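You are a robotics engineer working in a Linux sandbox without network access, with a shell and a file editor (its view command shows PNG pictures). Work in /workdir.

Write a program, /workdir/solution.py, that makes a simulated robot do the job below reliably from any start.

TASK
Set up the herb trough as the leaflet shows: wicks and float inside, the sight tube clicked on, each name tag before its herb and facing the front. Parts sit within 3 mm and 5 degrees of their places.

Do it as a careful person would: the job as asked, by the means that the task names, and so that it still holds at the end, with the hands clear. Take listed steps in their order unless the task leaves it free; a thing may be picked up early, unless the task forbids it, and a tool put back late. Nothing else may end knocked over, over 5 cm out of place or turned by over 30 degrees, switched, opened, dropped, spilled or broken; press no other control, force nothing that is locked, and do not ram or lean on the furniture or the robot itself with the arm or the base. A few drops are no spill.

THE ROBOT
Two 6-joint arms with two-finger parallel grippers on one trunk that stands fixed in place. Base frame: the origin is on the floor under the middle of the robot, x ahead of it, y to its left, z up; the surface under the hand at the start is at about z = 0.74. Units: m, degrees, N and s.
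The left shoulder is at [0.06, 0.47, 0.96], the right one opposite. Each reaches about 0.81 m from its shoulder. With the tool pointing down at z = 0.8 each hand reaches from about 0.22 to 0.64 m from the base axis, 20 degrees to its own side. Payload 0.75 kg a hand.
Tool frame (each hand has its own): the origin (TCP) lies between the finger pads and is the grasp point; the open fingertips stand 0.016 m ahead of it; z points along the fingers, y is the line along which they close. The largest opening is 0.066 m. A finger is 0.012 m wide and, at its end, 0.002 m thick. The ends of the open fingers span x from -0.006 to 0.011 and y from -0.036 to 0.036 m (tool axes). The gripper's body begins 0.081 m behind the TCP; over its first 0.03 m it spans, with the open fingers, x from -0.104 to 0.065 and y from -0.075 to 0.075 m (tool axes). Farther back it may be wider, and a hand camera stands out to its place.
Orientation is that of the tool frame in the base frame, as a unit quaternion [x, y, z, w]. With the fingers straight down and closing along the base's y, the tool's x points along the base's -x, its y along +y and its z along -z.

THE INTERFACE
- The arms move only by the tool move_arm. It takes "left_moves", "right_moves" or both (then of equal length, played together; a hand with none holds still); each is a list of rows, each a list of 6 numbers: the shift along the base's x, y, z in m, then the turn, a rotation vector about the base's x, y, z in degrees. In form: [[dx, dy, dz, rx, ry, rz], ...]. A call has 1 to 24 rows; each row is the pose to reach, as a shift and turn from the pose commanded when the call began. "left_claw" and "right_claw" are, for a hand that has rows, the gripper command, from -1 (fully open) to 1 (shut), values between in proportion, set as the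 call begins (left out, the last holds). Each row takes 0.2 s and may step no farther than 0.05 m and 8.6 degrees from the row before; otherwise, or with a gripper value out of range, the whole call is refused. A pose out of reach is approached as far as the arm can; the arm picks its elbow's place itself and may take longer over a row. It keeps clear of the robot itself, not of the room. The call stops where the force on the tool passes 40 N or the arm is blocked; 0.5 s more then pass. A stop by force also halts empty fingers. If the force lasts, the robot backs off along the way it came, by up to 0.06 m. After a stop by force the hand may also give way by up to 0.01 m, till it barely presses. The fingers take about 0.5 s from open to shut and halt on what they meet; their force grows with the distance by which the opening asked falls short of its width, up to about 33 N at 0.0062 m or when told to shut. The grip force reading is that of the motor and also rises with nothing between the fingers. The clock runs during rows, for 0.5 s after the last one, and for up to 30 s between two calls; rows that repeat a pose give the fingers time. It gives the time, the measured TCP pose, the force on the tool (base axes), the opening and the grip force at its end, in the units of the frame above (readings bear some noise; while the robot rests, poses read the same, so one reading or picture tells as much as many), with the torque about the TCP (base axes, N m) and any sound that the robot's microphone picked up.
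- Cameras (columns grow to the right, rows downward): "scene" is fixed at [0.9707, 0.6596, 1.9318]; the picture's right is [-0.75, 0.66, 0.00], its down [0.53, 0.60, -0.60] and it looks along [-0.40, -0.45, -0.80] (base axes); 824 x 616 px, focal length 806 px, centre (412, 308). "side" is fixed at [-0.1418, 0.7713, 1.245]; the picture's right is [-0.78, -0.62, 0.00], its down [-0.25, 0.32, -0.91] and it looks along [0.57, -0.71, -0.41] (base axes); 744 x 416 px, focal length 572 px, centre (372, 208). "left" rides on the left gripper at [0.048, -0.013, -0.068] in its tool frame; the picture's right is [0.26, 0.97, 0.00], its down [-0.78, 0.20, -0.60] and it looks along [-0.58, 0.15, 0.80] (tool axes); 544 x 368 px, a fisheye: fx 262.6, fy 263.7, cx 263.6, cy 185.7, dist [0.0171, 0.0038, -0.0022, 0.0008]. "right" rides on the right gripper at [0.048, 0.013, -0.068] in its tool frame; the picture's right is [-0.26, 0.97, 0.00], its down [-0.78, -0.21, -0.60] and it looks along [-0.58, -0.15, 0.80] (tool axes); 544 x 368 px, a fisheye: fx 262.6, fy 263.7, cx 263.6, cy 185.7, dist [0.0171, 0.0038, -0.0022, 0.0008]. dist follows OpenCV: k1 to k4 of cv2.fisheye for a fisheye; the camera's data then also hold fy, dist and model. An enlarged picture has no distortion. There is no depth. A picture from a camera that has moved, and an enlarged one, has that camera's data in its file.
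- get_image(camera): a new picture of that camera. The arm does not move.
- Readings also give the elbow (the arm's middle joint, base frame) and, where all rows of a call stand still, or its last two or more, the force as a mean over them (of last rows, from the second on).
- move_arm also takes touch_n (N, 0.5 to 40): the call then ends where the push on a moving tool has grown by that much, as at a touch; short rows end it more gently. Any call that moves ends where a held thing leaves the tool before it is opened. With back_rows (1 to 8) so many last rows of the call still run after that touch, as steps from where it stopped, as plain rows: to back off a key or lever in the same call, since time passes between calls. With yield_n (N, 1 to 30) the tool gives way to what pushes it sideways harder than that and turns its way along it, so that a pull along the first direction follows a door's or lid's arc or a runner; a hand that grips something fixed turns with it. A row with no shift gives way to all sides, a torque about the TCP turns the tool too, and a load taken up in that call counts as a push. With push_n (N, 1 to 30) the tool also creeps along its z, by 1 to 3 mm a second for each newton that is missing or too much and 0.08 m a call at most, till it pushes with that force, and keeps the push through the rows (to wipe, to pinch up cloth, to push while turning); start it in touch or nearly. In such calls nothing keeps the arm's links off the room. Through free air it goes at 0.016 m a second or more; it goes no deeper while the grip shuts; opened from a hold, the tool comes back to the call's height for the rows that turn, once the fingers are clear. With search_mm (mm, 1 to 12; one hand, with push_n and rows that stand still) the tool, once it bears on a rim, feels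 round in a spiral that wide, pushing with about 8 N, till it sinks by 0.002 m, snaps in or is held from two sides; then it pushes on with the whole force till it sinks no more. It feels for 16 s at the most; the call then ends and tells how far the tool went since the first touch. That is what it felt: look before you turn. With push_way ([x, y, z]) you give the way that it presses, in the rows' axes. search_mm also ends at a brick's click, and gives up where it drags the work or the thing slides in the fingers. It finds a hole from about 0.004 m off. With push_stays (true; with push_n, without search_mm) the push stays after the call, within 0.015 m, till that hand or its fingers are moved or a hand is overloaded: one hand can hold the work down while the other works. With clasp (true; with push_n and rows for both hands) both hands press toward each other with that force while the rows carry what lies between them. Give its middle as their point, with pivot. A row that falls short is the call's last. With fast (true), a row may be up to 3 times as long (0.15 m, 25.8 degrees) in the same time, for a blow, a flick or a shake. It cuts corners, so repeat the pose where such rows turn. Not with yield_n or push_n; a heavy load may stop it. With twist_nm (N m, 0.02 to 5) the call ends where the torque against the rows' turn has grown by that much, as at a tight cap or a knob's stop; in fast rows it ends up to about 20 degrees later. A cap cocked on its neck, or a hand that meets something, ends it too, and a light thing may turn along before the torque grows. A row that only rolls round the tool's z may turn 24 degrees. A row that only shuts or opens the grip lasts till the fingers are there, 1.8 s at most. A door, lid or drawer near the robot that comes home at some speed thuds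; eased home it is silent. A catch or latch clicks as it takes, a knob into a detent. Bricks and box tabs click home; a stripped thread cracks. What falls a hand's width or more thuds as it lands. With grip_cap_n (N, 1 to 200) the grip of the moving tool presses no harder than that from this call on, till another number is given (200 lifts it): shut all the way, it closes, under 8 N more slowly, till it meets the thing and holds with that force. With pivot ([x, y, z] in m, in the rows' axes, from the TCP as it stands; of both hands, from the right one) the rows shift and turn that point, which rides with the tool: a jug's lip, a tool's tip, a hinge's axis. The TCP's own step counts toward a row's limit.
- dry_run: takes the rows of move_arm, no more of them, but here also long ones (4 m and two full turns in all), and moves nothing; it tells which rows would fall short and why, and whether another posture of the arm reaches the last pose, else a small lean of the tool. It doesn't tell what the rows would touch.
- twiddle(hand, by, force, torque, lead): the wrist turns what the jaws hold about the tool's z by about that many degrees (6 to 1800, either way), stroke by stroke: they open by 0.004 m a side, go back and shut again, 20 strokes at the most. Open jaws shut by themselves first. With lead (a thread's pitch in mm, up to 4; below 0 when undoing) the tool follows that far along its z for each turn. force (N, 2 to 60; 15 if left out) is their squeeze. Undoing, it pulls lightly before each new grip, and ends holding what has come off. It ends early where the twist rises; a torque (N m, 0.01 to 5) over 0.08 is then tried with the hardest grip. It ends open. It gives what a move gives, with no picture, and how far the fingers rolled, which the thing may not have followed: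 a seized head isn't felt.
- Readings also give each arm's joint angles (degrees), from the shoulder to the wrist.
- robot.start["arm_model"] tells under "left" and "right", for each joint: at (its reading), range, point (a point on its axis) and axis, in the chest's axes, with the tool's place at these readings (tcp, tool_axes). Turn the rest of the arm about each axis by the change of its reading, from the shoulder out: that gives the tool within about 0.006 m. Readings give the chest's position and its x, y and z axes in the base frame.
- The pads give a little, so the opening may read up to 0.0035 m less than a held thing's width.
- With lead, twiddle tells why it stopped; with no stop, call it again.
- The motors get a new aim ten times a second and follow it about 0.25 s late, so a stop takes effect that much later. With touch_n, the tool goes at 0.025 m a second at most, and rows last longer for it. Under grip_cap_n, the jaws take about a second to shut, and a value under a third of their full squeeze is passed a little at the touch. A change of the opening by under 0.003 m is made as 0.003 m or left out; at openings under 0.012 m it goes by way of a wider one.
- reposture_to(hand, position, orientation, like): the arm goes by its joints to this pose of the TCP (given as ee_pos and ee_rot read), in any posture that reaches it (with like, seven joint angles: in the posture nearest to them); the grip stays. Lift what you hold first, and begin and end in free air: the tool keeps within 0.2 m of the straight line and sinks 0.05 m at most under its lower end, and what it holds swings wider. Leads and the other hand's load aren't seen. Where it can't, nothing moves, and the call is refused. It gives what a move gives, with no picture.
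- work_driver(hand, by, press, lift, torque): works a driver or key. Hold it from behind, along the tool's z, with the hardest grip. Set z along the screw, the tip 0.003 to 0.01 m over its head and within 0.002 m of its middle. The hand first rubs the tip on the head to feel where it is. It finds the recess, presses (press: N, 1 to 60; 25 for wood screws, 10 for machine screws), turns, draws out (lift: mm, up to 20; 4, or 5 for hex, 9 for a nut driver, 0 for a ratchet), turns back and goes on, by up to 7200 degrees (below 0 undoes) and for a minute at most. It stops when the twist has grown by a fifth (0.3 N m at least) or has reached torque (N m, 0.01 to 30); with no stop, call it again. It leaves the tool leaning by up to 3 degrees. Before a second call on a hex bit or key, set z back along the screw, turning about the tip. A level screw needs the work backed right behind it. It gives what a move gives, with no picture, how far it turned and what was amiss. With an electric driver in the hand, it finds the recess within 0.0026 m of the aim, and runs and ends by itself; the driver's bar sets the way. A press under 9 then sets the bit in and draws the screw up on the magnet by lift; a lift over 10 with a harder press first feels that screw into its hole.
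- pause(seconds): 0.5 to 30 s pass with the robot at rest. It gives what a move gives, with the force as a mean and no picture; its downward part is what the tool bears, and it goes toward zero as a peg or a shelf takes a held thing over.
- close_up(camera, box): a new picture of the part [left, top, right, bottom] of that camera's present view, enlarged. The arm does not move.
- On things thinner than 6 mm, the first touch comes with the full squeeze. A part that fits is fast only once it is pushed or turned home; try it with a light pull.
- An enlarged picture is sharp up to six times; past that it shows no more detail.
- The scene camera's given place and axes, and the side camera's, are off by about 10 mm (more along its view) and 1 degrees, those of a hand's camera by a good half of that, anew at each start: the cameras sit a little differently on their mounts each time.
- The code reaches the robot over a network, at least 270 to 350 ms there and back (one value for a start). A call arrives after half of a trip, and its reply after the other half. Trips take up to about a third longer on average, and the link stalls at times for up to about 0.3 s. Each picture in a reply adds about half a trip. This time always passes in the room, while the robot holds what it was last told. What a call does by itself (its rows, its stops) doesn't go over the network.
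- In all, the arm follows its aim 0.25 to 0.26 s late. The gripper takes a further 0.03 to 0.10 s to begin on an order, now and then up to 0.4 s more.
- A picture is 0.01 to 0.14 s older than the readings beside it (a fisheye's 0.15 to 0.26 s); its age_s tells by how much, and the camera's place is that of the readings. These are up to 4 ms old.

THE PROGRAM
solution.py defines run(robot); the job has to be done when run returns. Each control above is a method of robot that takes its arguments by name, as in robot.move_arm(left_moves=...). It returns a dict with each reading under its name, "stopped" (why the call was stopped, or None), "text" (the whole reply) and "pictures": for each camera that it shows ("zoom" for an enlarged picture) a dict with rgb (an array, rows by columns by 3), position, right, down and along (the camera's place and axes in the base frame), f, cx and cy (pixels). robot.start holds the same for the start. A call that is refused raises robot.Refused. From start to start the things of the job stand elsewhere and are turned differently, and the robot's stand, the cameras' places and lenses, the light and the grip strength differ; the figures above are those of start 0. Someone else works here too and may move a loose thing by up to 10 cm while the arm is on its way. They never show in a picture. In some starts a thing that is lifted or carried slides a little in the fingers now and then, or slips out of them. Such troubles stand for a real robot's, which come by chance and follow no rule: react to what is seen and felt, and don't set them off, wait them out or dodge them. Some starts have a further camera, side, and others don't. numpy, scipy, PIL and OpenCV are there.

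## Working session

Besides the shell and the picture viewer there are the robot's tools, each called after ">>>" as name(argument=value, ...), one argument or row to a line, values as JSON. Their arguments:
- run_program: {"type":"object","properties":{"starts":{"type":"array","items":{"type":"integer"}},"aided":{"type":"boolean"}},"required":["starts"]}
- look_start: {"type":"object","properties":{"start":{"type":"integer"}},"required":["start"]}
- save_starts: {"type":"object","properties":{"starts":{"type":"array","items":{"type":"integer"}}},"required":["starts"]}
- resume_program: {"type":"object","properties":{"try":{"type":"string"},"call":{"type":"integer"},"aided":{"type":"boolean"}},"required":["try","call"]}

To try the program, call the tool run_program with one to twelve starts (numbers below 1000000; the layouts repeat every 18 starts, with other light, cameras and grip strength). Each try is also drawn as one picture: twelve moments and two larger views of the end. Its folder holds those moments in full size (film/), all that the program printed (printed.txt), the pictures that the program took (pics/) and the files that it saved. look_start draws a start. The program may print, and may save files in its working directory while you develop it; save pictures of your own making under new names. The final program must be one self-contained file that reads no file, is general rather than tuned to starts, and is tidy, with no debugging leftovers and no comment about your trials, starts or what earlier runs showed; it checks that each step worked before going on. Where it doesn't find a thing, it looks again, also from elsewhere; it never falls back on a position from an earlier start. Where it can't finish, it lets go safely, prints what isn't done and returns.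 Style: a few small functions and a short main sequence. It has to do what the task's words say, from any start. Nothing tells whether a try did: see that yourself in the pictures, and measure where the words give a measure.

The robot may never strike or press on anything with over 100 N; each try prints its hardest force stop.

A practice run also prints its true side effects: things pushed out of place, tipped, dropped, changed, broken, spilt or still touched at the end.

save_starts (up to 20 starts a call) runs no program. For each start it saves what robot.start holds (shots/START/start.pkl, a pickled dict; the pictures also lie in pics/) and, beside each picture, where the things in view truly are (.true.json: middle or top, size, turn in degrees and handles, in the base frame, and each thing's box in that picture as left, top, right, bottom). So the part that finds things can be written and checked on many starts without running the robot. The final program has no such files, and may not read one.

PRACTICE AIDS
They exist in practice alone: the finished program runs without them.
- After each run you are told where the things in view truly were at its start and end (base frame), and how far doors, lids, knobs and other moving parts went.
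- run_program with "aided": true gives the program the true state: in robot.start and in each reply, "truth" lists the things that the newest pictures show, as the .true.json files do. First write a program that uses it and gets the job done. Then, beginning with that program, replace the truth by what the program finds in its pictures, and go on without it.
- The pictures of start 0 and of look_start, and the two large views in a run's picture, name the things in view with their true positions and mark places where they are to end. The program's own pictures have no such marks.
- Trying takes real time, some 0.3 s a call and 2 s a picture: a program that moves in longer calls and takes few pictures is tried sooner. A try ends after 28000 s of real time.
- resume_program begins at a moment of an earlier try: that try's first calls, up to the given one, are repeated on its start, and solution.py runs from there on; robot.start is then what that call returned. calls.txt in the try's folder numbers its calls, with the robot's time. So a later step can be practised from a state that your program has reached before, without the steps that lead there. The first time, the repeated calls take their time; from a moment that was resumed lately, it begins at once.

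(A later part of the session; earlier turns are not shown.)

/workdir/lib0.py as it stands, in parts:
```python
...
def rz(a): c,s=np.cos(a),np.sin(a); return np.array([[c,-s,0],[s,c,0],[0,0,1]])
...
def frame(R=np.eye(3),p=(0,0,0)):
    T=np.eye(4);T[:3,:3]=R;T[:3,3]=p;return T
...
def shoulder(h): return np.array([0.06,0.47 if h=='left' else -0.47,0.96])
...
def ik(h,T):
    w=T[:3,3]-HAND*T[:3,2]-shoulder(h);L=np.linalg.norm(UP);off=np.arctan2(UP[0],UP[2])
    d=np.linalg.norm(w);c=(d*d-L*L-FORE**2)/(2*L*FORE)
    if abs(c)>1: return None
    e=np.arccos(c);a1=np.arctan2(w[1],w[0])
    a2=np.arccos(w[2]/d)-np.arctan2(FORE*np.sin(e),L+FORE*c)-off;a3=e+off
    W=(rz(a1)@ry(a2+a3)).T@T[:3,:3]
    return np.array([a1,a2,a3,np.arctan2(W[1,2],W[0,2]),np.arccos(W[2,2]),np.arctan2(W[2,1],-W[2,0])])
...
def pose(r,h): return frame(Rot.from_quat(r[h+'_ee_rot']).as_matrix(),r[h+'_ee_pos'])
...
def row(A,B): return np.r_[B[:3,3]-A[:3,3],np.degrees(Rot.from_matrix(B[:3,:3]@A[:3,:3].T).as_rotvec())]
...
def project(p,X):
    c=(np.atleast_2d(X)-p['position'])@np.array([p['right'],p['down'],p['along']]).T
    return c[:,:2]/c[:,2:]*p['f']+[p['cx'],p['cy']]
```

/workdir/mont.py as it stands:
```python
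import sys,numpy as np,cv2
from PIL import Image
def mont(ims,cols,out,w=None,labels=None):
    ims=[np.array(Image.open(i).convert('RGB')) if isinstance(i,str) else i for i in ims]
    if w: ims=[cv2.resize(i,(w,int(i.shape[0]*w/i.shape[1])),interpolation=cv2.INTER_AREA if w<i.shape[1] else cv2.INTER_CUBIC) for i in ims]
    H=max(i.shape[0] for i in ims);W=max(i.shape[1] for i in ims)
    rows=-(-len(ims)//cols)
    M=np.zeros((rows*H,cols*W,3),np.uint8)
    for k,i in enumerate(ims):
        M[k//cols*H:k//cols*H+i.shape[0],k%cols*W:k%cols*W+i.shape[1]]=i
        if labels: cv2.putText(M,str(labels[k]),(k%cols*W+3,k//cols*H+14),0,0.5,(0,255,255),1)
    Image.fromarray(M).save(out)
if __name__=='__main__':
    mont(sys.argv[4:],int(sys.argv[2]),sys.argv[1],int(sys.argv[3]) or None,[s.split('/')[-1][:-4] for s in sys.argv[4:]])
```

```bash
cd /workdir; cat > an3.py <<'E'
import sys
from lib0 import *
from scipy.optimize import least_squares
np.set_printoptions(precision=1,suppress=True,linewidth=200)
def load(s):
    S=pickle.load(open(f'data/sfm{s}.pkl','rb'));X=S['X'][S['pc']>=4]
    m=(X[:,1]>-0.17)&(X[:,1]<0.12)&(X[:,0]<0.45)&(X[:,0]>0.25)&(abs(X[:,2]-.74)<0.04)
    A=np.c_[X[m,:2],np.ones(m.sum())];c=np.array([0,0,np.median(X[m,2])])
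    for sc in(.01,.003,.001,.0005): c=least_squares(lambda c:A@c-X[m,2],c,loss='cauchy',f_scale=sc).x
    n=np.array([-c[0],-c[1],1]);n/=np.linalg.norm(n);R=Rot.align_vectors([[0,0,1]],[n])[0].as_matrix()
    p0=np.array([.4,0,c@[.4,0,1]]);G=frame(R,np.array([.4,0,.74])-R@p0)
    S['C']=G@S['C'];S['X']=S['X']@R.T+G[:3,3];S['planefit']=(m.sum(),np.median(abs(A@c-X[m,2]))*1000)
    return S
if __name__=='__main__':
  for s in sys.argv[1:]:
    S=load(s);print(s,S['planefit'])
    for k,h in enumerate(S['hand']):
        if S['cnt'][k]<60: continue
        T=pose(S['r'][k],h);M=np.linalg.inv(T)@S['C0'][k];Tt=S['C'][k]@np.linalg.inv(M)
        a=ik(h,T);at=ik(h,Tt)
        print(h[0],np.degrees(a).round(),'err',row(T,Tt)*[1e3,1e3,1e3,1,1,1],'tool',T[:3,:3].T@row(T,Tt)[3:],'dq',None if at is None else np.degrees(at-a))
E
python3 an3.py 8 10 | tr -s ' '
```

```text
8 (np.int64(560), np.float64(0.14531222373437291))
l [-59. 32. 80. 10. 44. -31.] err [-0.5 -2.4 1.6 -2.9 0.4 1.7] tool [ 1.7 -1.4 -2.6] dq [ 0.2 -0.8 1.6 -1. -2.9 -1.8]
l [-45. 38. 44. -11. 92. 42.] err [ 2.7 1.4 0.4 -1.8 0.1 2.2] tool [-0.3 -1.9 -2. ] dq [ 0.7 -1.5 2.9 -1.1 -2.8 -1.1]
l [-69. 18. 88. 18. 54. -51.] err [-1.6 -1.6 2.2 -3.1 0.7 1.5] tool [ 2.1 -0.9 -2.6] dq [ 0.2 -1.1 1.6 -0.7 -2.8 -2.2]
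l [-66. 15. 99. 21. 40. -41.] err [-1. -1.6 1.9 -3.1 0.9 1.4] tool [ 1.9 -1.3 -2.7] dq [ 0.3 -0.9 1.4 -0.9 -2.8 -1.8]
l [-49. 26. 70. -8. 70. 26.] err [ 2.4 0.8 1.2 -2.2 0.2 2.1] tool [ 0.2 -2. -2.2] dq [ 0.7 -1.1 1.9 -1.4 -2.4 -0.9]
l [-51. 29. 81. -7. 46. 23.] err [ 2.4 -0.8 2. -2.4 0.4 2. ] tool [ 0.3 -2. -2.4] dq [ 0.5 -0.6 1.2 -1.9 -2.3 -0.6]
l [-55. 36. 44. -1. 92. 11.] err [ 1. 1.3 1.4 -2.3 0. 2. ] tool [ 0.7 -2.1 -2.1] dq [ 0.6 -2.3 3.9 -1.1 -3.5 -1.5]
l [-20. -12. 114. -4. 74. 35.] err [ 5.6 5.3 -0.7 -1.4 -1. 2.1] tool [-0.2 -1.7 -2.1] dq [ 1.9 -0.3 0.5 -1. -1.6 0.2]
l [-26. 4. 111. -1. 66. 2.] err [ 4. 3. -1.4 -1.4 -1.1 2.1] tool [ 0.7 -1.7 -2.1] dq [ 1.2 -0.5 0.9 -0.9 -2.1 -0.5]
l [-50. 3. 110. 19. 67. -93.] err [ 1.7 -1.5 -1.4 -2.4 -0.9 1.7] tool [ 1.8 0.7 -2.3] dq [ 0.5 -0.6 1. -0.6 -2.3 -1.7]
l [-15. -17. 117. -7. 74. 44.] err [ 5.8 5.8 -0.3 -1.3 -0.9 2.1] tool [-0.4 -1.6 -2.1] dq [ 2.1 -0.1 0.3 -1.1 -1.4 0.4]
l [-32. 3. 110. 2. 64. -54.] err [ 3.2 0.3 -1.1 -1.6 -1.1 2.1] tool [ 1.7 -0.5 -2.2] dq [ 0.7 -0.5 0.9 -0.7 -2.2 -1.2]
l [-16. -2. 102. -3. 83. 72.] err [ 6.9 6.1 -1.2 -1. -1. 2.1] tool [-1. -1.2 -2. ] dq [ 1.7 0.1 0.1 -0.8 -1.5 -0.1]
l [-55. -17. 149. 50. 35. -78.] err [ 0.7 -0.3 -1.8 -3.2 0.3 1.1] tool [ 2.1 -0.3 -2.7] dq [ 1.6 -0.7 1. 0.2 -3.3 -1.7]
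l [-35. 20. 87. -3. 71. 31.] err [ 3.8 2.4 -0.9 -1.7 -0.7 2.2] tool [-0. -1.9 -2.1] dq [ 0.9 -0.7 1.3 -1.1 -2.2 -0.8]
l [-21. 21. 94. -20. 55. 72.] err [ 6.7 3.6 -1.6 -1.4 -0.4 2.3] tool [-1. -1.3 -2.1] dq [ 1. 0.3 0.2 -1.5 -1.5 -0.1]
l [-67. 45. 52. -3. 81. 22.] err [-1. -0.1 2. -2.2 0.4 2.1] tool [ 0.3 -2.3 -2.1] dq [ 0.3 -2. 3.5 -1.2 -3.4 -1.5]
l [-67. 46. 50. 1. 84. -51.] err [-3.6 -1.8 1.4 -2.2 -0.1 2.1] tool [ 2.1 -0.7 -2.1] dq [-0.1 -2.1 3.6 -0.7 -3.6 -2.2]
r [ 49. 44. 32. -4. 109. -39.] err [ 2.5 -3.9 -3.3 -3.1 -0.8 -3.2] tool [0.7 3. 3.3] dq [ 0.4 2.6 -4. -2.6 3.4 2.6]
r [ 31. 25. 78. 20. 74. -61.] err [-0.1 -1.2 -7.5 -3.4 0.9 -1.5] tool [-0.2 3.2 2.1] dq [ 0.9 1.5 -1.5 -2.8 1.6 3.6]
r [ 38. 15. 110. 25. 33. -56.] err [-0.1 3.6 -9. -2.2 1.5 -0.8] tool [-0.5 2.5 1. ] dq [ 0.9 2. -2. -3.7 1.6 4.9]
r [ 41. 28. 72. 7. 75. -49.] err [ 2.4 -2.6 -6.1 -3.2 0.1 -2.1] tool [0.4 3.2 2.1] dq [ 0.6 1.6 -1.8 -2.7 2. 3.4]
r [ 29. 29. 65. 17. 85. -89.] err [ 2. -2.3 -7.1 -3.2 0.6 -2. ] tool [-1.3 2.6 2.5] dq [ 0.6 1.4 -1.4 -2.6 1.2 3.3]
r [ 44. -4. 122. 10. 34. -18.] err [ 1.1 2.9 -8.4 -2.2 1.3 -1.3] tool [0.8 2.6 1. ] dq [ 1. 2.2 -1.6 -3.2 1.6 4.5]
r [ 33. 31. 61. 13. 86. -86.] err [ 3. -2.6 -6.6 -3.3 0.3 -2.1] tool [-1.2 2.7 2.5] dq [ 0.6 1.6 -1.9 -2.6 1.6 3.2]
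r [ 42. 28. 82. 10. 61. -28.] err [ 1. -0.7 -7.3 -3.1 0.5 -1.6] tool [1.1 2.9 1.6] dq [ 0.7 1.9 -2.1 -2.7 2.3 3.7]
r [ 69. 13. 108. -39. 43. 91.] err [ 7.6 5.9 -3.8 -0.8 -0.6 -2.2] tool [ 1.9 -0.8 1.3] dq [ 0. 2.6 -2.9 -0.9 2.2 1.8]
r [ 44. 29. 72. 4. 73. -32.] err [ 2.1 -2.3 -5.8 -3.2 -0. -2.1] tool [1.1 3. 2.1] dq [ 0.6 1.7 -2. -2.6 2.3 3.4]
r [ 30. -10. 125. -4. 64. 47.] err [-0.1 -0.1 -4.4 -2.4 1.1 -1.9] tool [2.7 0.4 1.7] dq [ 1.1 1.8 -0.9 -1.7 1.5 3.6]
r [ -7. 27. 95. 34. 70. -98.] err [-4.6 1.9 -7.6 -2. 2.7 -0.4] tool [-1.5 2.4 1.9] dq [ 1. 0.8 -0.3 -2.3 0.4 3.4]
r [ 36. -3. 124. 2. 61. 68.] err [ 0.1 1.5 -4.3 -2.4 1.1 -1.6] tool [ 2.6 -0.4 1.7] dq [ 1. 2. -1.4 -1.4 1.6 3.4]
10 (np.int64(541), np.float64(0.16715178962511956))
l [-72. 19. 95. 36. 50. -82.] err [-0.8 0.7 1.7 -2.7 1.9 2.6] tool [ 0.9 1.1 -3.9] dq [ 0.5 -0.7 0.4 -1.8 -0.8 -2.2]
l [-30. 8. 111. -42. 42. 59.] err [ 6.2 -2.2 6.2 -1.7 1.4 4.1] tool [-0.7 -1.7 -4.3] dq [ 0.2 -0.1 -0.5 -1.1 -0.9 -3.6]
l [-55. 10. 100. 7. 44. -20.] err [ 1.5 -2.9 4.2 -2.7 1.3 3.2] tool [ 1.2 -0.9 -4.1] dq [ 0.4 -0.2 -0.2 -1.5 -0.9 -2.6]
l [-45. 30. 82. -12. 46. 18.] err [ 2.8 -6.2 4.8 -2.3 1. 3.7] tool [ 0.5 -1.6 -4.1] dq [-0. 0.1 -0.7 -1.1 -0.8 -3.4]
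l [-44. 45. 42. -7. 88. 28.] err [ 0.2 -9.1 3.3 -2. 0.4 3. ] tool [ 0.6 -2. -3. ] dq [-0.2 0.5 -1.4 -1.4 -0.7 -3.2]
l [-24. 25. 91. -42. 57. 91.] err [ 4.6 -5.2 7. -1.6 1.4 4. ] tool [-1.4 -1.6 -4. ] dq [-0.1 -0.3 -0.3 -1.6 -1. -3.5]
l [-32. 50. 33. -21. 95. 77.] err [ -0.2 -10. 5.9 -1.9 0.9 3.1] tool [-0.9 -2.2 -2.9] dq [-0.2 0.4 -1.3 -1.9 -0.7 -3.6]
l [-35. -16. 127. 16. 60. -56.] err [ 5. 1.4 0.5 -2.4 -0.4 3.1] tool [ 1.4 0.3 -3.7] dq [ 1.7 -0. -0.2 -1.5 -1.3 -1.2]
l [-16. -4. 110. -0. 74. -16.] err [ 8.5 -0.9 0.5 -1.4 -0.8 3.4] tool [ 1.4 -0.9 -3.4] dq [ 0.9 0.7 -0.9 -1.1 -1.1 -2.2]
l [ 4. -6. 121. -14. 61. 68.] err [ 9.8 -3.3 2.7 -1.7 -1.1 3.9] tool [-0.9 -2.1 -3.7] dq [ 0.1 0.5 -0.8 -1.8 -1.4 -2.8]
l [ -6. 13. 102. -11. 69. -72.] err [ 7.3 3.2 0.1 -0.8 0.1 3.7] tool [ 0.9 0.9 -3.6] dq [ 1.1 0.8 -1.1 -1.1 -0.1 -2.3]
l [ 4. -3. 127. -21. 50. 70.] err [10.4 -1.5 3.2 -1.5 -0.8 4.2] tool [-1. -1.9 -4.1] dq [ 0.1 0.5 -0.9 -1.7 -1.2 -2.9]
l [-14. 7. 105. 2. 73. 25.] err [ 8. -4.5 -0.5 -1.3 -1.5 3.5] tool [ 0.4 -2. -3.4] dq [ 0.3 0.5 -0.8 -1.2 -1.4 -2.8]
l [-15. -4. 104. -1. 82. -6.] err [ 8.8 -1.9 0.3 -1.3 -0.9 3.2] tool [ 1.3 -1.2 -3.1] dq [ 0.7 0.8 -1. -1.1 -1.1 -2.2]
l [-12. -33. 134. -2. 62. 14.] err [ 8.8 -1.2 2.1 -2.6 -0.9 3.2] tool [ 0.9 -1.8 -3.7] dq [ 1.6 0.8 -0.6 -2.1 -1.7 -1.2]
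l [-10. 17. 102. -31. 57. 86.] err [ 7. -4.9 5.4 -1.7 0.4 4.2] tool [-1.3 -1.7 -4. ] dq [-0.1 0. -0.6 -1.6 -0.9 -3.4]
l [-11. 20. 102. -36. 42. 66.] err [ 9.8 -2.5 5.8 -2. 0.4 4.2] tool [-0.8 -1.6 -4.3] dq [ 0.1 0.4 -1.3 -1.1 -0.7 -3.7]
l [-54. 29. 78. 2. 76. 70.] err [-6.2 -6.3 0.1 -2.3 0.2 3.3] tool [-1. -2.1 -3.3] dq [-0.4 -0.8 1.3 -1.6 -2.2 -3.2]
l [-53. 37. 68. -3. 89. -22.] err [ 0.8 -3.9 -1. -0.9 -0.4 3.2] tool [ 1.3 -0.6 -3. ] dq [ 0.2 -0. 0.1 -0.9 -1.2 -2.8]
r [ 38. 33. 69. 15. 67. -48.] err [-0.5 8.7 -3. 4.3 0.2 -1.7] tool [-0.3 -4.3 1.7] dq [-0.3 -0.6 2.6 4.1 -4.4 -0.9]
r [51. 18. 81. -2. 64. 9.] err [ 1.2 5. -7.6 3. 2. -1. ] tool [-3.2 -0.6 2. ] dq [-1.1 0.5 0.9 3.8 -2.5 -0.8]
r [ 62. 36. 50. -13. 85. 62.] err [ 2.9 -3.8 -12.4 2.5 3.8 0.4] tool [-2.5 3.8 0.4] dq [-2.2 -1. 3.6 4.9 -3.2 -1.9]
r [ 72. 23. 90. -37. 54. 91.] err [ 6.1 -8.4 -12.7 0.8 4.2 -1.9] tool [0.6 3.9 2.5] dq [-2.4 0.3 0.7 4.9 -1.4 -2. ]
r [ 40. 32. 76. 16. 56. -34.] err [ 3.8 6.9 -2.7 3.8 0.3 -2.2] tool [-0.9 -3.5 2.4] dq [-0.5 0.2 1.2 3.9 -3.6 -0.7]
r [ 42. 49. 41. 9. 86. -39.] err [-3.2 7.2 -6.6 4.5 1. -0.4] tool [-1.7 -4.3 0.3] dq [-0.6 -1.9 5.4 4.2 -5.6 -1.5]
r [ 40. 32. 61. 8. 78. -45.] err [-3.9 8.4 -6. 4.4 0.8 -0.6] tool [-1. -4.3 0.9] dq [-0.4 -1.1 3.7 4.1 -4.8 -1. ]
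r [ 66. 19. 93. -28. 50. 69.] err [ 5.6 -4.7 -11.2 1.4 3.4 -1.8] tool [-0.9 2.9 2.9] dq [-2.1 0.6 0.4 4.3 -1.5 -1.5]
r [ 45. 53. 36. 4. 86. -33.] err [-2.7 6.2 -8.7 4.2 1.4 -0.2] tool [-2.2 -3.9 0.4] dq [-0.7 -1.7 5.3 4.1 -5.5 -1.2]
r [ 52. 7. 108. -4. 35. 24.] err [ 6.4 1.7 -5.3 2.4 1.5 -2.5] tool [-1.3 -0.4 3.6] dq [-1.2 1. 0.1 2.7 -2. 0.3]
r [ 20. -17. 130. 0. 68. 38.] err [ -8.4 -0. -13.7 4.3 0.7 -1.7] tool [-3.9 2. 1.7] dq [-2.9 -0.9 3.8 4.8 -3.5 -3.3]
r [24. 28. 80. -1. 68. 30.] err [ -0.6 -8.1 -12.7 4.1 1. -1.4] tool [-3.9 1.3 1.8] dq [-2.6 -0.3 3.1 4.7 -3.5 -2.7]
r [ 40. 4. 115. -0. 61. 45.] err [ -6.4 -1.8 -13.8 3.8 2. -2.2] tool [-3.6 2.3 2.2] dq [-2. -0.1 3.4 5. -4. -2.5]
r [ 26. -1. 129. 7. 31. -10.] err [ 3.9 -2.1 -7.1 2.6 -0.3 -3.5] tool [-0.7 -1.7 3.9] dq [-1.2 0.8 1.3 3.4 -3.5 -0.4]
```

```bash
cd /workdir; cat > an4.py <<'E'
from an3 import *
np.set_printoptions(precision=2,suppress=True,linewidth=220)
def chain(h,a,dl=np.zeros(4)):
    B=rz(a[0]);F=B@ry(a[1]+a[2]);G=F@rz(a[3]);R=G@ry(a[4])@rz(a[5]);s=shoulder(h)
    e=s+B@ry(a[1])@(UP*(1+dl[0]/.3));w=e+F[:,2]*(FORE+dl[1])
    return frame(R,w+R[:,2]*HAND),np.array([s,s,e,w,w,w]),np.array([B[:,2],B[:,1],B[:,1],F[:,2],G[:,1],R[:,2]])
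def grav(h,a):
    T,P,A=chain(h,a)
    m=[(0.8,P[1]+.7*(P[2]-P[1]),1),(0.7,(P[2]+P[3])/2,2),(0.75,T[:3,3]+T[:3,:3]@[-0.01,0,-0.11],5)]
    return np.array([sum(np.cross(c-P[j],[0,0,-9.81*w])@A[j] for w,c,l in m if j<=l) for j in range(6)])
groups=dict(off=6,mount=6,comp=6,back=6,base=6,ln=2,sg=6,gear=6)
prior=dict(off=[4]*6,mount=[4,4,4,.6,.6,.6],comp=[1,1,1,2,2,5],back=[.3]*6,base=[5,5,5,1,1,1],ln=[3,3],sg=[.5]*6,gear=[1]*6)
def model(h,a,g,tau,M,p):
    q=a+np.radians(p['off']+p['comp']*g+p['back']*tau+p['sg']*np.tanh(g/.05)+p['gear']*(a-[0,.3,1.5,0,1.2,0]))
    T=chain(h,q,p['ln']/1000)[0]
    Rb=Rot.from_rotvec(np.radians(p['base'][3:])).as_matrix()
    return frame(Rb,p['base'][:3]/1000+shoulder(h)-Rb@shoulder(h))@T@M@frame(Rot.from_rotvec(np.radians(p['mount'][3:])).as_matrix(),p['mount'][:3]/1000)
for s in sys.argv[2:]:
    S=load(s);D=[]
    for k,h in enumerate(S['hand']):
        if S['cnt'][k]<75: continue
        T=pose(S['r'][k],h);M=np.linalg.inv(T)@S['C0'][k];a=ik(h,T)
        lag=np.degrees(ik(h,S['cmd'][k][h])-a)
        D.append([h,a,grav(h,a),lag,M,S['C'][k]])
    for h in('left','right'):
        l=np.array([d[3] for d in D if d[0]==h]);mid=(l.max(0)+l.min(0))/2;w=(l.max(0)-l.min(0))/2
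        for d in D:
            if d[0]==h: d[3]=np.clip((d[3]-mid)/w*2,-1,1)
    for use in [u.split('+') for u in sys.argv[1].split(',')]:
        pr=np.concatenate([prior[g] for g in use]);n=len(pr)
        def unpack(x):
            p={g:np.zeros(groups[g]) for g in groups};i=0
            for g in use: p[g]=x[i:i+groups[g]];i+=groups[g]
            return p
        def res(x):
            p=dict(left=unpack(x[4:4+n]),right=unpack(x[4+n:]));out=[]
            for h,a,g,tau,M,C in D:
                c=np.array([.45,0,.74]);Rz=rz(np.radians(x[3]));C=frame(Rz@C[:3,:3],c+Rz@(C[:3,3]-c)*(1+x[0]/1000)+[x[1]/1000,x[2]/1000,0])
                Cm=model(h,a,g,tau,M,p[h]);O=frame(p=(0,-.04,.15))
                out.append(row(Cm@O,C@O)*[1e3,1e3,1e3,1,1,1])
            return np.array(out)
        f=least_squares(lambda x:np.r_[(res(x)/[.3,.3,.3,.1,.1,.1]).ravel(),x[:4]/30,x[4:]/np.r_[pr,pr]],np.zeros(4+2*n),loss='soft_l1',f_scale=2,max_nfev=12)
        print(s,len(D),'+'.join(use),'rms',res(f.x).std(0),'gauge',f.x[:4])
    for j in(0,1): print('    ',' '.join(f'{g} {v}' for g,v in unpack(f.x[4+j*n:4+j*n+n]).items() if g in use))
E
export OMP_NUM_THREADS=1; python3 an4.py off+mount,off+mount+comp,off+mount+comp+back,off+mount+comp+back+base,off+mount+comp+back+base+ln+sg+gear 8 10 5 17| tr -s ' '
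```

```text
8 31 off+mount rms [0.52 0.41 0.73 0.16 0.12 0.07] gauge [-8.12 -3.43 -7.91 -0.19]
8 31 off+mount+comp rms [0.87 1.33 0.86 0.29 0.21 0.14] gauge [-0.13 0.07 -2.02 0.45]
8 31 off+mount+comp+back rms [0.88 1.41 0.61 0.18 0.13 0.28] gauge [-0.13 0.29 -1.82 0.6 ]
8 31 off+mount+comp+back+base rms [0.81 0.93 0.38 0.16 0.16 0.16] gauge [-0.23 0.42 -1.74 0.53]
8 31 off+mount+comp+back+base+ln+sg+gear rms [1.07 0.8 0.37 0.17 0.16 0.29] gauge [-0.02 0.24 -0.69 0.4 ]
 off [ 0.35 -0.19 0.04 -0.28 -1.33 -1.08] mount [-0.03 -0.93 -0.11 -0.55 0.42 -0.97] comp [-0. 0.01 -0.03 0.04 -0.12 -0. ] back [ 0.04 -0.02 -0.11 0.02 -0.22 -0.05] base [-0.33 0.34 -0.41 -0.22 0.57 0.34] ln [-0.47 -0.14] sg [ 0. -0.19 0.03 0.28 0.26 -0.03] gear [0.49 0.16 0.17 0.13 0.11 0.09]
 off [ 0.42 0.67 -0.11 -2.04 1.38 1.25] mount [ 0.35 -0.22 0.09 1.02 -0.58 0.71] comp [ 0. -0. -0.43 0. 0.04 0. ] back [0.03 0.02 0.02 0.11 0.08 0.17] base [ 0.1 0.36 -0.03 -0.28 0.07 0.42] ln [-0.05 0.3 ] sg [ 0. 0.64 -0.1 -0.15 0.04 0. ] gear [-0.8 -0.69 0.03 0.38 0.25 -0.07]
10 31 off+mount rms [1.76 1.76 1.33 0.41 0.39 0.18] gauge [-0.89 0.66 -1.19 0.63]
10 31 off+mount+comp rms [1.21 1.06 1.2 0.44 0.45 0.08] gauge [-1.51 1.46 -1.6 0.63]
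10 31 off+mount+comp+back rms [0.66 0.35 0.35 0.07 0.09 0.06] gauge [-7.86 9.73 8.14 1.89]
10 31 off+mount+comp+back+base rms [1.57 1.06 0.9 0.18 0.16 0.16] gauge [-0.99 0.93 -0.18 0.6 ]
10 31 off+mount+comp+back+base+ln+sg+gear rms [1.2 1.76 0.95 0.22 0.3 0.23] gauge [-0.07 -0.13 0.07 0.58]
 off [ 0.15 -0.09 0.14 -1.81 -1. -2.02] mount [-0.75 2.04 2.25 -0.44 1.33 -0.56] comp [ 0. -0.04 0.06 -0.39 -0.39 0.01] back [-0.06 0.02 -0.05 -0.29 -0.31 -0.2 ] base [ 0.11 0.55 -0.12 -0.06 -0.04 0.14] ln [-0.02 0.06] sg [-0. -0.09 0.13 -0. -0.07 0.18] gear [ 0.3 0.23 -0.17 0.18 -0.35 0.09]
 off [-0.34 0.27 0.44 5.15 -1.13 -1.33] mount [-0.36 0.41 1.18 -0.42 -0.35 -1.44] comp [ 0. -0.15 0.11 0.08 -0.62 -0. ] back [0.6 0.29 0.29 0.52 0.03 0.27] base [ 0.02 -0.62 -0.34 -0.14 0.81 -0.32] ln [-0.66 -0.5 ] sg [ 0. 0.24 0.39 -0.38 -1.31 -0.09] gear [-1.17 0.18 -0.47 -0.03 0.72 -0.44]
5 30 off+mount rms [0.47 0.38 0.5 0.16 0.08 0.07] gauge [11.08 -3.16 -1.2 -0.86]
5 30 off+mount+comp rms [1.86 3.76 1.87 0.94 0.79 1.31] gauge [ 0.02 -0.09 0.15 -0.37]
5 30 off+mount+comp+back rms [1.96 2.52 1.63 0.96 0.95 1.37] gauge [ 0.03 -0.09 0.13 -0.4 ]
5 30 off+mount+comp+back+base rms [1.98 2.6 1.63 0.8 0.77 1.33] gauge [ 0.03 -0.05 0.12 -0.38]
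5 30 off+mount+comp+back+base+ln+sg+gear rms [1.91 2.55 1.56 0.74 0.76 1.29] gauge [ 0.02 -0.03 0.11 -0.44]
 off [ 0.13 0.04 -0.08 -0.11 0.37 -0.62] mount [-0.08 0.18 0.04 0.08 0.73 -0.14] comp [ 0. -0.01 -0.27 -0.02 0.04 0. ] back [ 0.18 0.08 -0.02 -0.2 0.13 -0. ] base [ 0.02 -0.12 0.09 0.01 0.07 0.13] ln [0.12 0.05] sg [ 0. 0.04 -0.08 -0.14 0.15 0.01] gear [-0.12 -0.05 0.01 0.01 -0.11 -0.05]
 off [-0.35 0.03 0.01 0.94 0.09 0.56] mount [-0.05 0.03 0.03 0.08 -0.28 0.54] comp [-0. 0. 0.05 0.05 0.01 0. ] back [ 0.08 0.05 -0.22 0.26 0.34 -0.04] base [ 0.01 0.01 -0.01 0.34 0.4 -0.35] ln [-0.01 0. ] sg [-0. 0.03 0.01 0.16 0.11 0.01] gear [-0.4 -0.04 -0. -0.11 -0.04 0.23]
17 25 off+mount rms [0.54 0.74 0.99 0.13 0.18 0.09] gauge [-2.57 3.87 5.32 -0.29]
17 25 off+mount+comp rms [0.65 1.03 1.25 0.3 0.29 0.06] gauge [-1.3 0.92 1.58 -0.76]
17 25 off+mount+comp+back rms [1.53 1.45 1.63 0.61 0.38 0.17] gauge [-0.11 0.57 0.38 -0.61]
17 25 off+mount+comp+back+base rms [1.51 1.51 2.02 0.6 0.41 0.28] gauge [-0.19 0.66 0.15 -0.64]
17 25 off+mount+comp+back+base+ln+sg+gear rms [2.33 2.22 3.03 1.21 0.62 0.68] gauge [-0.03 0.14 0.09 -0.2 ]
 off [-0.39 -0.08 -0.02 1.37 0.35 -0.14] mount [ 0. 0. -0.11 0.3 0.67 0.33] comp [-0. -0.1 0.08 0.02 0.02 -0. ] back [ 0.14 0.15 0.21 0.55 -0.16 -0.32] base [-0.08 -0.07 0.07 0.55 -0.5 -0.38] ln [ 0.11 -0. ] sg [-0. -0.08 -0.02 0.28 0.18 -0. ] gear [ 0.72 0.08 -0.11 0. 0.21 -0.03]
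 off [-0.19 -0.03 -0.02 -0.65 -0.26 0.48] mount [-0.01 -0.02 0.04 -0.3 -0.63 0.14] comp [-0. 0.13 -0.02 -0.04 -0.07 0. ] back [ 0.14 -0.16 0.08 -0.22 -0. -0.29] base [-0.06 -0.01 -0.04 -0.28 -0.25 -0.19] ln [-0.06 -0.06] sg [ 0. -0.03 -0.02 -0.07 -0.27 0. ] gear [-0.05 0.06 -0.2 0.08 0.14 -0.04]
```

```bash
cd /workdir; python3 - <<'E'
s=open('an4.py').read()
i=s.index("        f=least_squares");j=s.index("        print(s,len(D)")
s=s[:i]+'''        class f: x=np.zeros(4+2*n)
        sg=np.array([.3,.3,.3,.08,.08,.08]);P=np.r_[[30]*4,pr,pr]**-2.
        for it in range(4):
            r=(res(f.x)/sg).ravel()
            J=np.array([((res(f.x+1e-4*e)/sg).ravel()-r)/1e-4 for e in np.eye(len(f.x))]).T
            w=np.ones(len(r)) if it<2 else 1/np.sqrt(1+(r/2)**2)
            f.x=f.x-np.linalg.solve(J.T@(w[:,None]*J)+np.diag(P),J.T@(w*r)+P*f.x)
'''+s[j:]
open('an4.py','w').write(s)
E
export OMP_NUM_THREADS=1; M=off+mount,off+mount+comp+back+base+ln+sg+gear,off+mount+back,off+mount+comp+sg,off+mount+comp,off+mount+comp+back; (python3 an4.py $M 8 10 >/tmp/o1 & python3 an4.py $M 5 17 >/tmp/o2; wait); cat /tmp/o1 /tmp/o2| tr -s ' '
```

```text
8 31 off+mount rms [0.42 0.4 0.73 0.12 0.1 0.07] gauge [-6.65 -3.43 -6.9 -0.08]
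8 31 off+mount+comp+back+base+ln+sg+gear rms [0.09 0.09 0.13 0.03 0.03 0.02] gauge [-8.15 -2.95 -7.2 -0.09]
8 31 off+mount+back rms [0.45 0.42 0.57 0.11 0.09 0.06] gauge [-6.98 -3.59 -7.06 -0.07]
8 31 off+mount+comp+sg rms [0.35 0.29 0.6 0.09 0.1 0.06] gauge [-5.49 -1.71 -7.48 -0.11]
8 31 off+mount+comp rms [0.38 0.29 0.6 0.09 0.1 0.06] gauge [-5.5 -1.82 -7.32 -0.09]
8 31 off+mount+comp+back rms [0.36 0.33 0.43 0.1 0.09 0.06] gauge [-5.6 -1.75 -7.59 -0.12]
 off [-0.41 0.59 -0.58 -0.45 -1.19 -2.38] mount [ 1.32 -4.05 2.12 0.02 -0.39 -0.33] comp [ 0. -0.06 -0.05 0.07 -0.35 1.74] back [0.03 0.06 0.16 0.09 0.2 0.09]
 off [ 0.02 0.71 -0.57 -1.95 1.79 2.68] mount [ 0.5 -4.95 3.04 0.59 -0.4 -0.24] comp [ 0. -0.03 -0.03 0.04 0.03 0.23] back [-0.03 -0.01 -0.01 -0.05 0.01 -0.03]
10 31 off+mount rms [0.78 0.24 0.17 0.07 0.07 0.06] gauge [-7.43 8.91 6.92 1.73]
10 31 off+mount+comp+back+base+ln+sg+gear rms [0.12 0.11 0.1 0.04 0.03 0.03] gauge [-10.76 5.01 7.15 1.46]
10 31 off+mount+back rms [0.73 0.24 0.19 0.06 0.07 0.05] gauge [-7.43 9.04 7.06 1.75]
10 31 off+mount+comp+sg rms [0.56 0.21 0.27 0.06 0.08 0.06] gauge [-8.33 8.48 7.25 1.74]
10 31 off+mount+comp rms [0.56 0.21 0.27 0.07 0.07 0.06] gauge [-8.38 8.44 7.27 1.74]
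10 31 off+mount+comp+back rms [0.46 0.18 0.29 0.06 0.09 0.05] gauge [-8.16 8.69 7.38 1.76]
 off [ 1.18 -0.58 0.37 -1.73 -1.31 -3.37] mount [-1.77 2.53 4.38 -0.46 0.4 0.23] comp [ 0. 0.02 0.11 0.09 -0.1 -1.45] back [-0.01 0. -0.01 -0.01 -0. -0.04]
 off [-1.6 -0.14 -1.37 4.9 -1.12 -3.4 ] mount [-0.67 -1.59 20.1 0.22 -0.32 -0.28] comp [ 0. -0.03 0.46 0.67 -0.56 1.2 ] back [-0.04 0.04 0.01 -0.09 0.07 -0.04]
5 30 off+mount rms [0.41 0.36 0.47 0.15 0.08 0.07] gauge [ 9.92 -3.66 -0.73 -0.84]
5 30 off+mount+comp+back+base+ln+sg+gear rms [0.16 0.16 0.26 0.08 0.06 0.04] gauge [ 3.96 -5. 3.27 -0.79]
5 30 off+mount+back rms [0.36 0.33 0.45 0.16 0.08 0.07] gauge [ 9.99 -3.61 -0.8 -0.84]
5 30 off+mount+comp+sg rms [0.31 0.38 0.44 0.15 0.08 0.07] gauge [ 9.54 -3.43 -0.62 -0.84]
5 30 off+mount+comp rms [0.32 0.37 0.44 0.15 0.09 0.07] gauge [ 9.63 -3.58 -0.77 -0.86]
5 30 off+mount+comp+back rms [0.27 0.3 0.42 0.16 0.08 0.08] gauge [ 9.77 -3.31 -0.66 -0.83]
 off [-0.17 0.04 0.15 0.09 -0.09 -1.1 ] mount [-0.97 9.97 -2.17 0.01 0.51 0.35] comp [ 0. -0.02 0.01 0.08 0.21 -0.39] back [-0.02 0.02 0.01 -0.02 0.06 0. ]
 off [-1.19 -0.1 -0.34 2.66 0.52 4.29] mount [-3.92 0.88 0.3 0.24 0.34 0.43] comp [ 0. -0.04 0.32 -0.25 -0.74 -0.79] back [-0.05 0.02 0.02 0.07 0.13 0.04]
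17 25 off+mount rms [0.36 0.38 0.93 0.07 0.14 0.08] gauge [-7.77 5.93 10.05 0.23]
17 25 off+mount+comp+back+base+ln+sg+gear rms [0.2 0.19 0.23 0.07 0.12 0.04] gauge [-10.66 5.75 10.89 0.38]
17 25 off+mount+back rms [0.36 0.3 0.74 0.07 0.17 0.08] gauge [-7.07 6.13 10.37 0.23]
17 25 off+mount+comp+sg rms [0.31 0.21 0.75 0.08 0.16 0.04] gauge [-8.13 6.12 10.42 0.19]
17 25 off+mount+comp rms [0.34 0.22 0.76 0.08 0.17 0.04] gauge [-8.19 6.19 10.48 0.22]
17 25 off+mount+comp+back rms [0.33 0.2 0.58 0.07 0.19 0.04] gauge [-7.9 6.3 10.49 0.22]
 off [-1.48 0.67 -1.71 4.53 1.1 -2.04] mount [ 2.8 1.38 -3.35 0.67 0.07 -0.05] comp [ 0. -0.07 0.32 1.07 0.16 -1.52] back [0. 0.1 0.12 0.05 0.15 0.04]
 off [ 1.07 0.52 0.1 -2.67 -0.56 3.39] mount [-2.41 0.52 16.04 0.54 -0.38 -0.12] comp [ 0. -0.01 -0.14 -0.3 -0.31 -0.28] back [-0. -0.02 -0.03 0. -0.03 -0.03]
```

```bash
cd /workdir; export OMP_NUM_THREADS=1; sed -i 's/base=\[5,5,5,1,1,1\]/base=[10,10,10,1,1,1]/' an4.py; M=off+mount+ln,off+mount+gear,off+mount+base,off+mount+base+comp,off+mount+base+gear,off+mount+base+back,off+mount+base+comp+back+sg,off+mount+base+comp+back; (python3 an4.py $M 8 10 >/tmp/o1 & python3 an4.py $M 5 17 16 >/tmp/o2; wait); cat /tmp/o1 /tmp/o2| tr -s ' ' | sed 's/gauge.*//; s/off+mount//'
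```

```text
8 31 +ln rms [0.32 0.27 0.69 0.12 0.1 0.06] 
8 31 +gear rms [0.4 0.26 0.58 0.09 0.1 0.05] 
8 31 +base rms [0.14 0.14 0.18 0.03 0.04 0.03] 
8 31 +base+comp rms [0.13 0.1 0.16 0.04 0.03 0.03] 
8 31 +base+gear rms [0.11 0.12 0.16 0.03 0.03 0.02] 
8 31 +base+back rms [0.13 0.14 0.15 0.03 0.04 0.03] 
8 31 +base+comp+back+sg rms [0.11 0.1 0.14 0.03 0.04 0.03] 
8 31 +base+comp+back rms [0.12 0.1 0.14 0.03 0.04 0.03] 
 off [-0.3 -0.25 -0.5 -0.28 -1.15 -2.23] mount [ 0.94 -4.33 1.92 -0.21 -0.08 -0.15] comp [ 0. -0. -0.01 0.12 0.04 0.05] back [ 0. -0.02 -0.01 0.01 -0.01 -0.03] base [-0.28 -0.67 -0.23 -0.13 0.61 -0.02]
 off [ 0.05 0.46 -0.46 -1.95 1.81 2.6 ] mount [ 0.5 -4.85 2.78 0.59 -0.39 -0.22] comp [ 0. -0.02 -0.04 -0.08 -0.02 0.77] back [-0.01 -0.01 -0. -0.05 0.01 -0.03] base [ 0.52 1.37 -0.61 -0.09 0.07 0. ]
10 31 +ln rms [0.18 0.12 0.22 0.05 0.05 0.05] 
10 31 +gear rms [0.31 0.19 0.25 0.06 0.09 0.04] 
10 31 +base rms [0.16 0.16 0.13 0.03 0.04 0.05] 
10 31 +base+comp rms [0.16 0.15 0.13 0.04 0.03 0.05] 
10 31 +base+gear rms [0.14 0.15 0.13 0.04 0.03 0.04] 
10 31 +base+back rms [0.15 0.15 0.11 0.04 0.04 0.04] 
10 31 +base+comp+back+sg rms [0.14 0.13 0.12 0.04 0.03 0.04] 
10 31 +base+comp+back rms [0.14 0.13 0.12 0.04 0.03 0.04] 
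 off [ 0.73 -0.39 0.56 -1.75 -1.31 -3.41] mount [-1.67 2.52 4.4 -0.43 0.39 0.22] comp [ 0. 0.01 0.02 0.06 -0.06 -0.99] back [-0.01 0.01 0.02 -0.02 0.01 -0.04] base [-0.21 2.31 0.28 0.01 -0.09 0.05]
 off [-1.25 -0.14 -0.18 4.89 -1.15 -2.76] mount [ 0.57 -1.55 18.07 0.23 -0.59 -0.54] comp [ 0. 0. 0.05 -0.09 -0.36 -0.55] back [ 0. 0.01 -0. -0.03 0.03 -0.05] base [-0.44 -3.02 -1.89 0.27 -0.02 -0.08]
5 30 +ln rms [0.16 0.23 0.44 0.15 0.08 0.07] 
5 30 +gear rms [0.22 0.21 0.45 0.13 0.09 0.07] 
5 30 +base rms [0.19 0.34 0.27 0.11 0.06 0.06] 
5 30 +base+comp rms [0.19 0.32 0.25 0.11 0.06 0.06] 
5 30 +base+gear rms [0.19 0.19 0.24 0.1 0.05 0.06] 
5 30 +base+back rms [0.16 0.27 0.27 0.11 0.06 0.06] 
5 30 +base+comp+back+sg rms [0.16 0.25 0.25 0.1 0.06 0.06] 
5 30 +base+comp+back rms [0.17 0.26 0.25 0.1 0.06 0.06] 
 off [-0.3 0.07 -0.01 0.19 -0.15 -1.2 ] mount [-0.87 9.55 -1.98 -0.07 0.55 0.45] comp [ 0. -0.01 0.06 0.28 0.28 -0.76] back [-0.01 0. 0.01 -0.03 0.02 0. ] base [-0.15 2.41 1.02 -0.17 0.1 -0.02]
 off [-0.8 0.74 0.37 2.71 0.38 4.61] mount [-2.72 1.65 0.05 0.13 -0.03 0.16] comp [ 0. -0.01 0.03 0.2 0.35 0.55] back [-0.02 -0.01 -0.07 0. -0.13 -0.02] base [ 0.64 -2.5 -0.58 0.78 -0.47 -0.05]
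17 25 +ln rms [0.34 0.33 0.85 0.06 0.14 0.07] 
17 25 +gear rms [0.41 0.26 0.77 0.07 0.14 0.06] 
17 25 +base rms [0.22 0.19 0.41 0.08 0.18 0.03] 
17 25 +base+comp rms [0.27 0.17 0.35 0.07 0.18 0.03] 
17 25 +base+gear rms [0.24 0.2 0.34 0.07 0.13 0.04] 
17 25 +base+back rms [0.2 0.17 0.37 0.07 0.19 0.03] 
17 25 +base+comp+back+sg rms [0.21 0.18 0.3 0.07 0.18 0.03] 
17 25 +base+comp+back rms [0.23 0.14 0.32 0.07 0.18 0.03] 
 off [-1.3 0.07 -1.08 4.72 1.18 -2.11] mount [ 3.03 0.85 -3.67 0.67 0.22 0.07] comp [ 0. -0.01 0.17 0.76 0.54 -0.07] back [ 0.01 0.01 0.01 -0.04 0.05 -0.01] base [-0.56 -2.68 -1.53 -0.29 0.19 -0.08]
 off [ 0.97 -0.04 0.03 -2.61 -0.53 3.14] mount [-3.6 0.47 16.21 0.67 -0.3 -0.04] comp [ 0. 0.01 -0.06 -0.35 -0.19 0. ] back [-0. -0.01 -0.02 -0.04 -0.02 -0.05] base [-0.1 1.55 -2.24 -0.12 -0.05 0.06]
16 19 +ln rms [0.59 0.87 1.32 0.17 0.2 0.13] 
16 19 +gear rms [0.75 0.77 1.31 0.15 0.16 0.12] 
16 19 +base rms [0.34 0.39 0.2 0.14 0.13 0.08] 
16 19 +base+comp rms [0.32 0.33 0.19 0.12 0.12 0.08] 
16 19 +base+gear rms [0.35 0.27 0.19 0.11 0.11 0.08] 
16 19 +base+back rms [0.3 0.38 0.15 0.12 0.13 0.08] 
16 19 +base+comp+back+sg rms [0.3 0.27 0.13 0.1 0.11 0.08] 
16 19 +base+comp+back rms [0.31 0.27 0.13 0.11 0.1 0.08] 
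 off [ 0.58 -0.13 0.07 -1.53 -0.6 2.5 ] mount [ 2.2 2.12 -6.99 -0.14 -0.26 -0.11] comp [ 0. -0. 0.02 0.35 0.17 -1.46] back [-0.02 -0. -0.02 -0.11 -0.1 -0.14] base [ 0.14 5.35 1.2 -0.69 0.38 0.04]
 off [-0.15 -0.61 1.58 0.34 1.3 -1.86] mount [ 5.34 5.11 -10.26 0.69 -0.44 -0.52] comp [ 0. 0.31 -1.32 -3.62 0.33 2.85] back [-0.22 0.08 0.08 -0.03 -0.08 -0.07] base [ 0.12 -5.51 -3.27 0.99 0.45 -0.01]
```

```bash
cd /workdir; cat > an5.py <<'E'
from lib0 import *
import cv2
from mont import mont
ims=[];lab=[]
for s,ks in((8,[16,18,20,39,41,45,47]),(10,[18,22,43,49]),(16,[39])):
    P=pickle.load(open(f'runs/005_start{s}/log.pkl','rb'))['pics']
    for k in ks: ims.append(P[k]['pic']['rgb'][40:-40,40:-40]);lab.append(f"{s} {k}")
mont(ims,4,'v/a.png',None,lab)
P=pickle.load(open(f'runs/005_start16/log.pkl','rb'))['pics']
ims=[]
for e,c,yaw,z in((P[-1],(.505,.305),0,.771),(P[-2],(.549,-.054),-95,.755)):
    X,Y=np.meshgrid(np.arange(-.19,.19,.00025),np.arange(.085,-.085,-.00025))
    W=np.stack([X,Y,X*0],-1).reshape(-1,3)@rz(np.radians(yaw)).T+[*c,z]
    u=project(e['pic'],W).reshape(X.shape+(2,)).astype(np.float32)
    im=cv2.remap(e['pic']['rgb'],u[...,0],u[...,1],cv2.INTER_CUBIC);ims.append((255*(im/255.)**.7).astype(np.uint8))
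mont(ims,1,'v/b.png')
E
python3 an5.py
```

```text
(no output)
```

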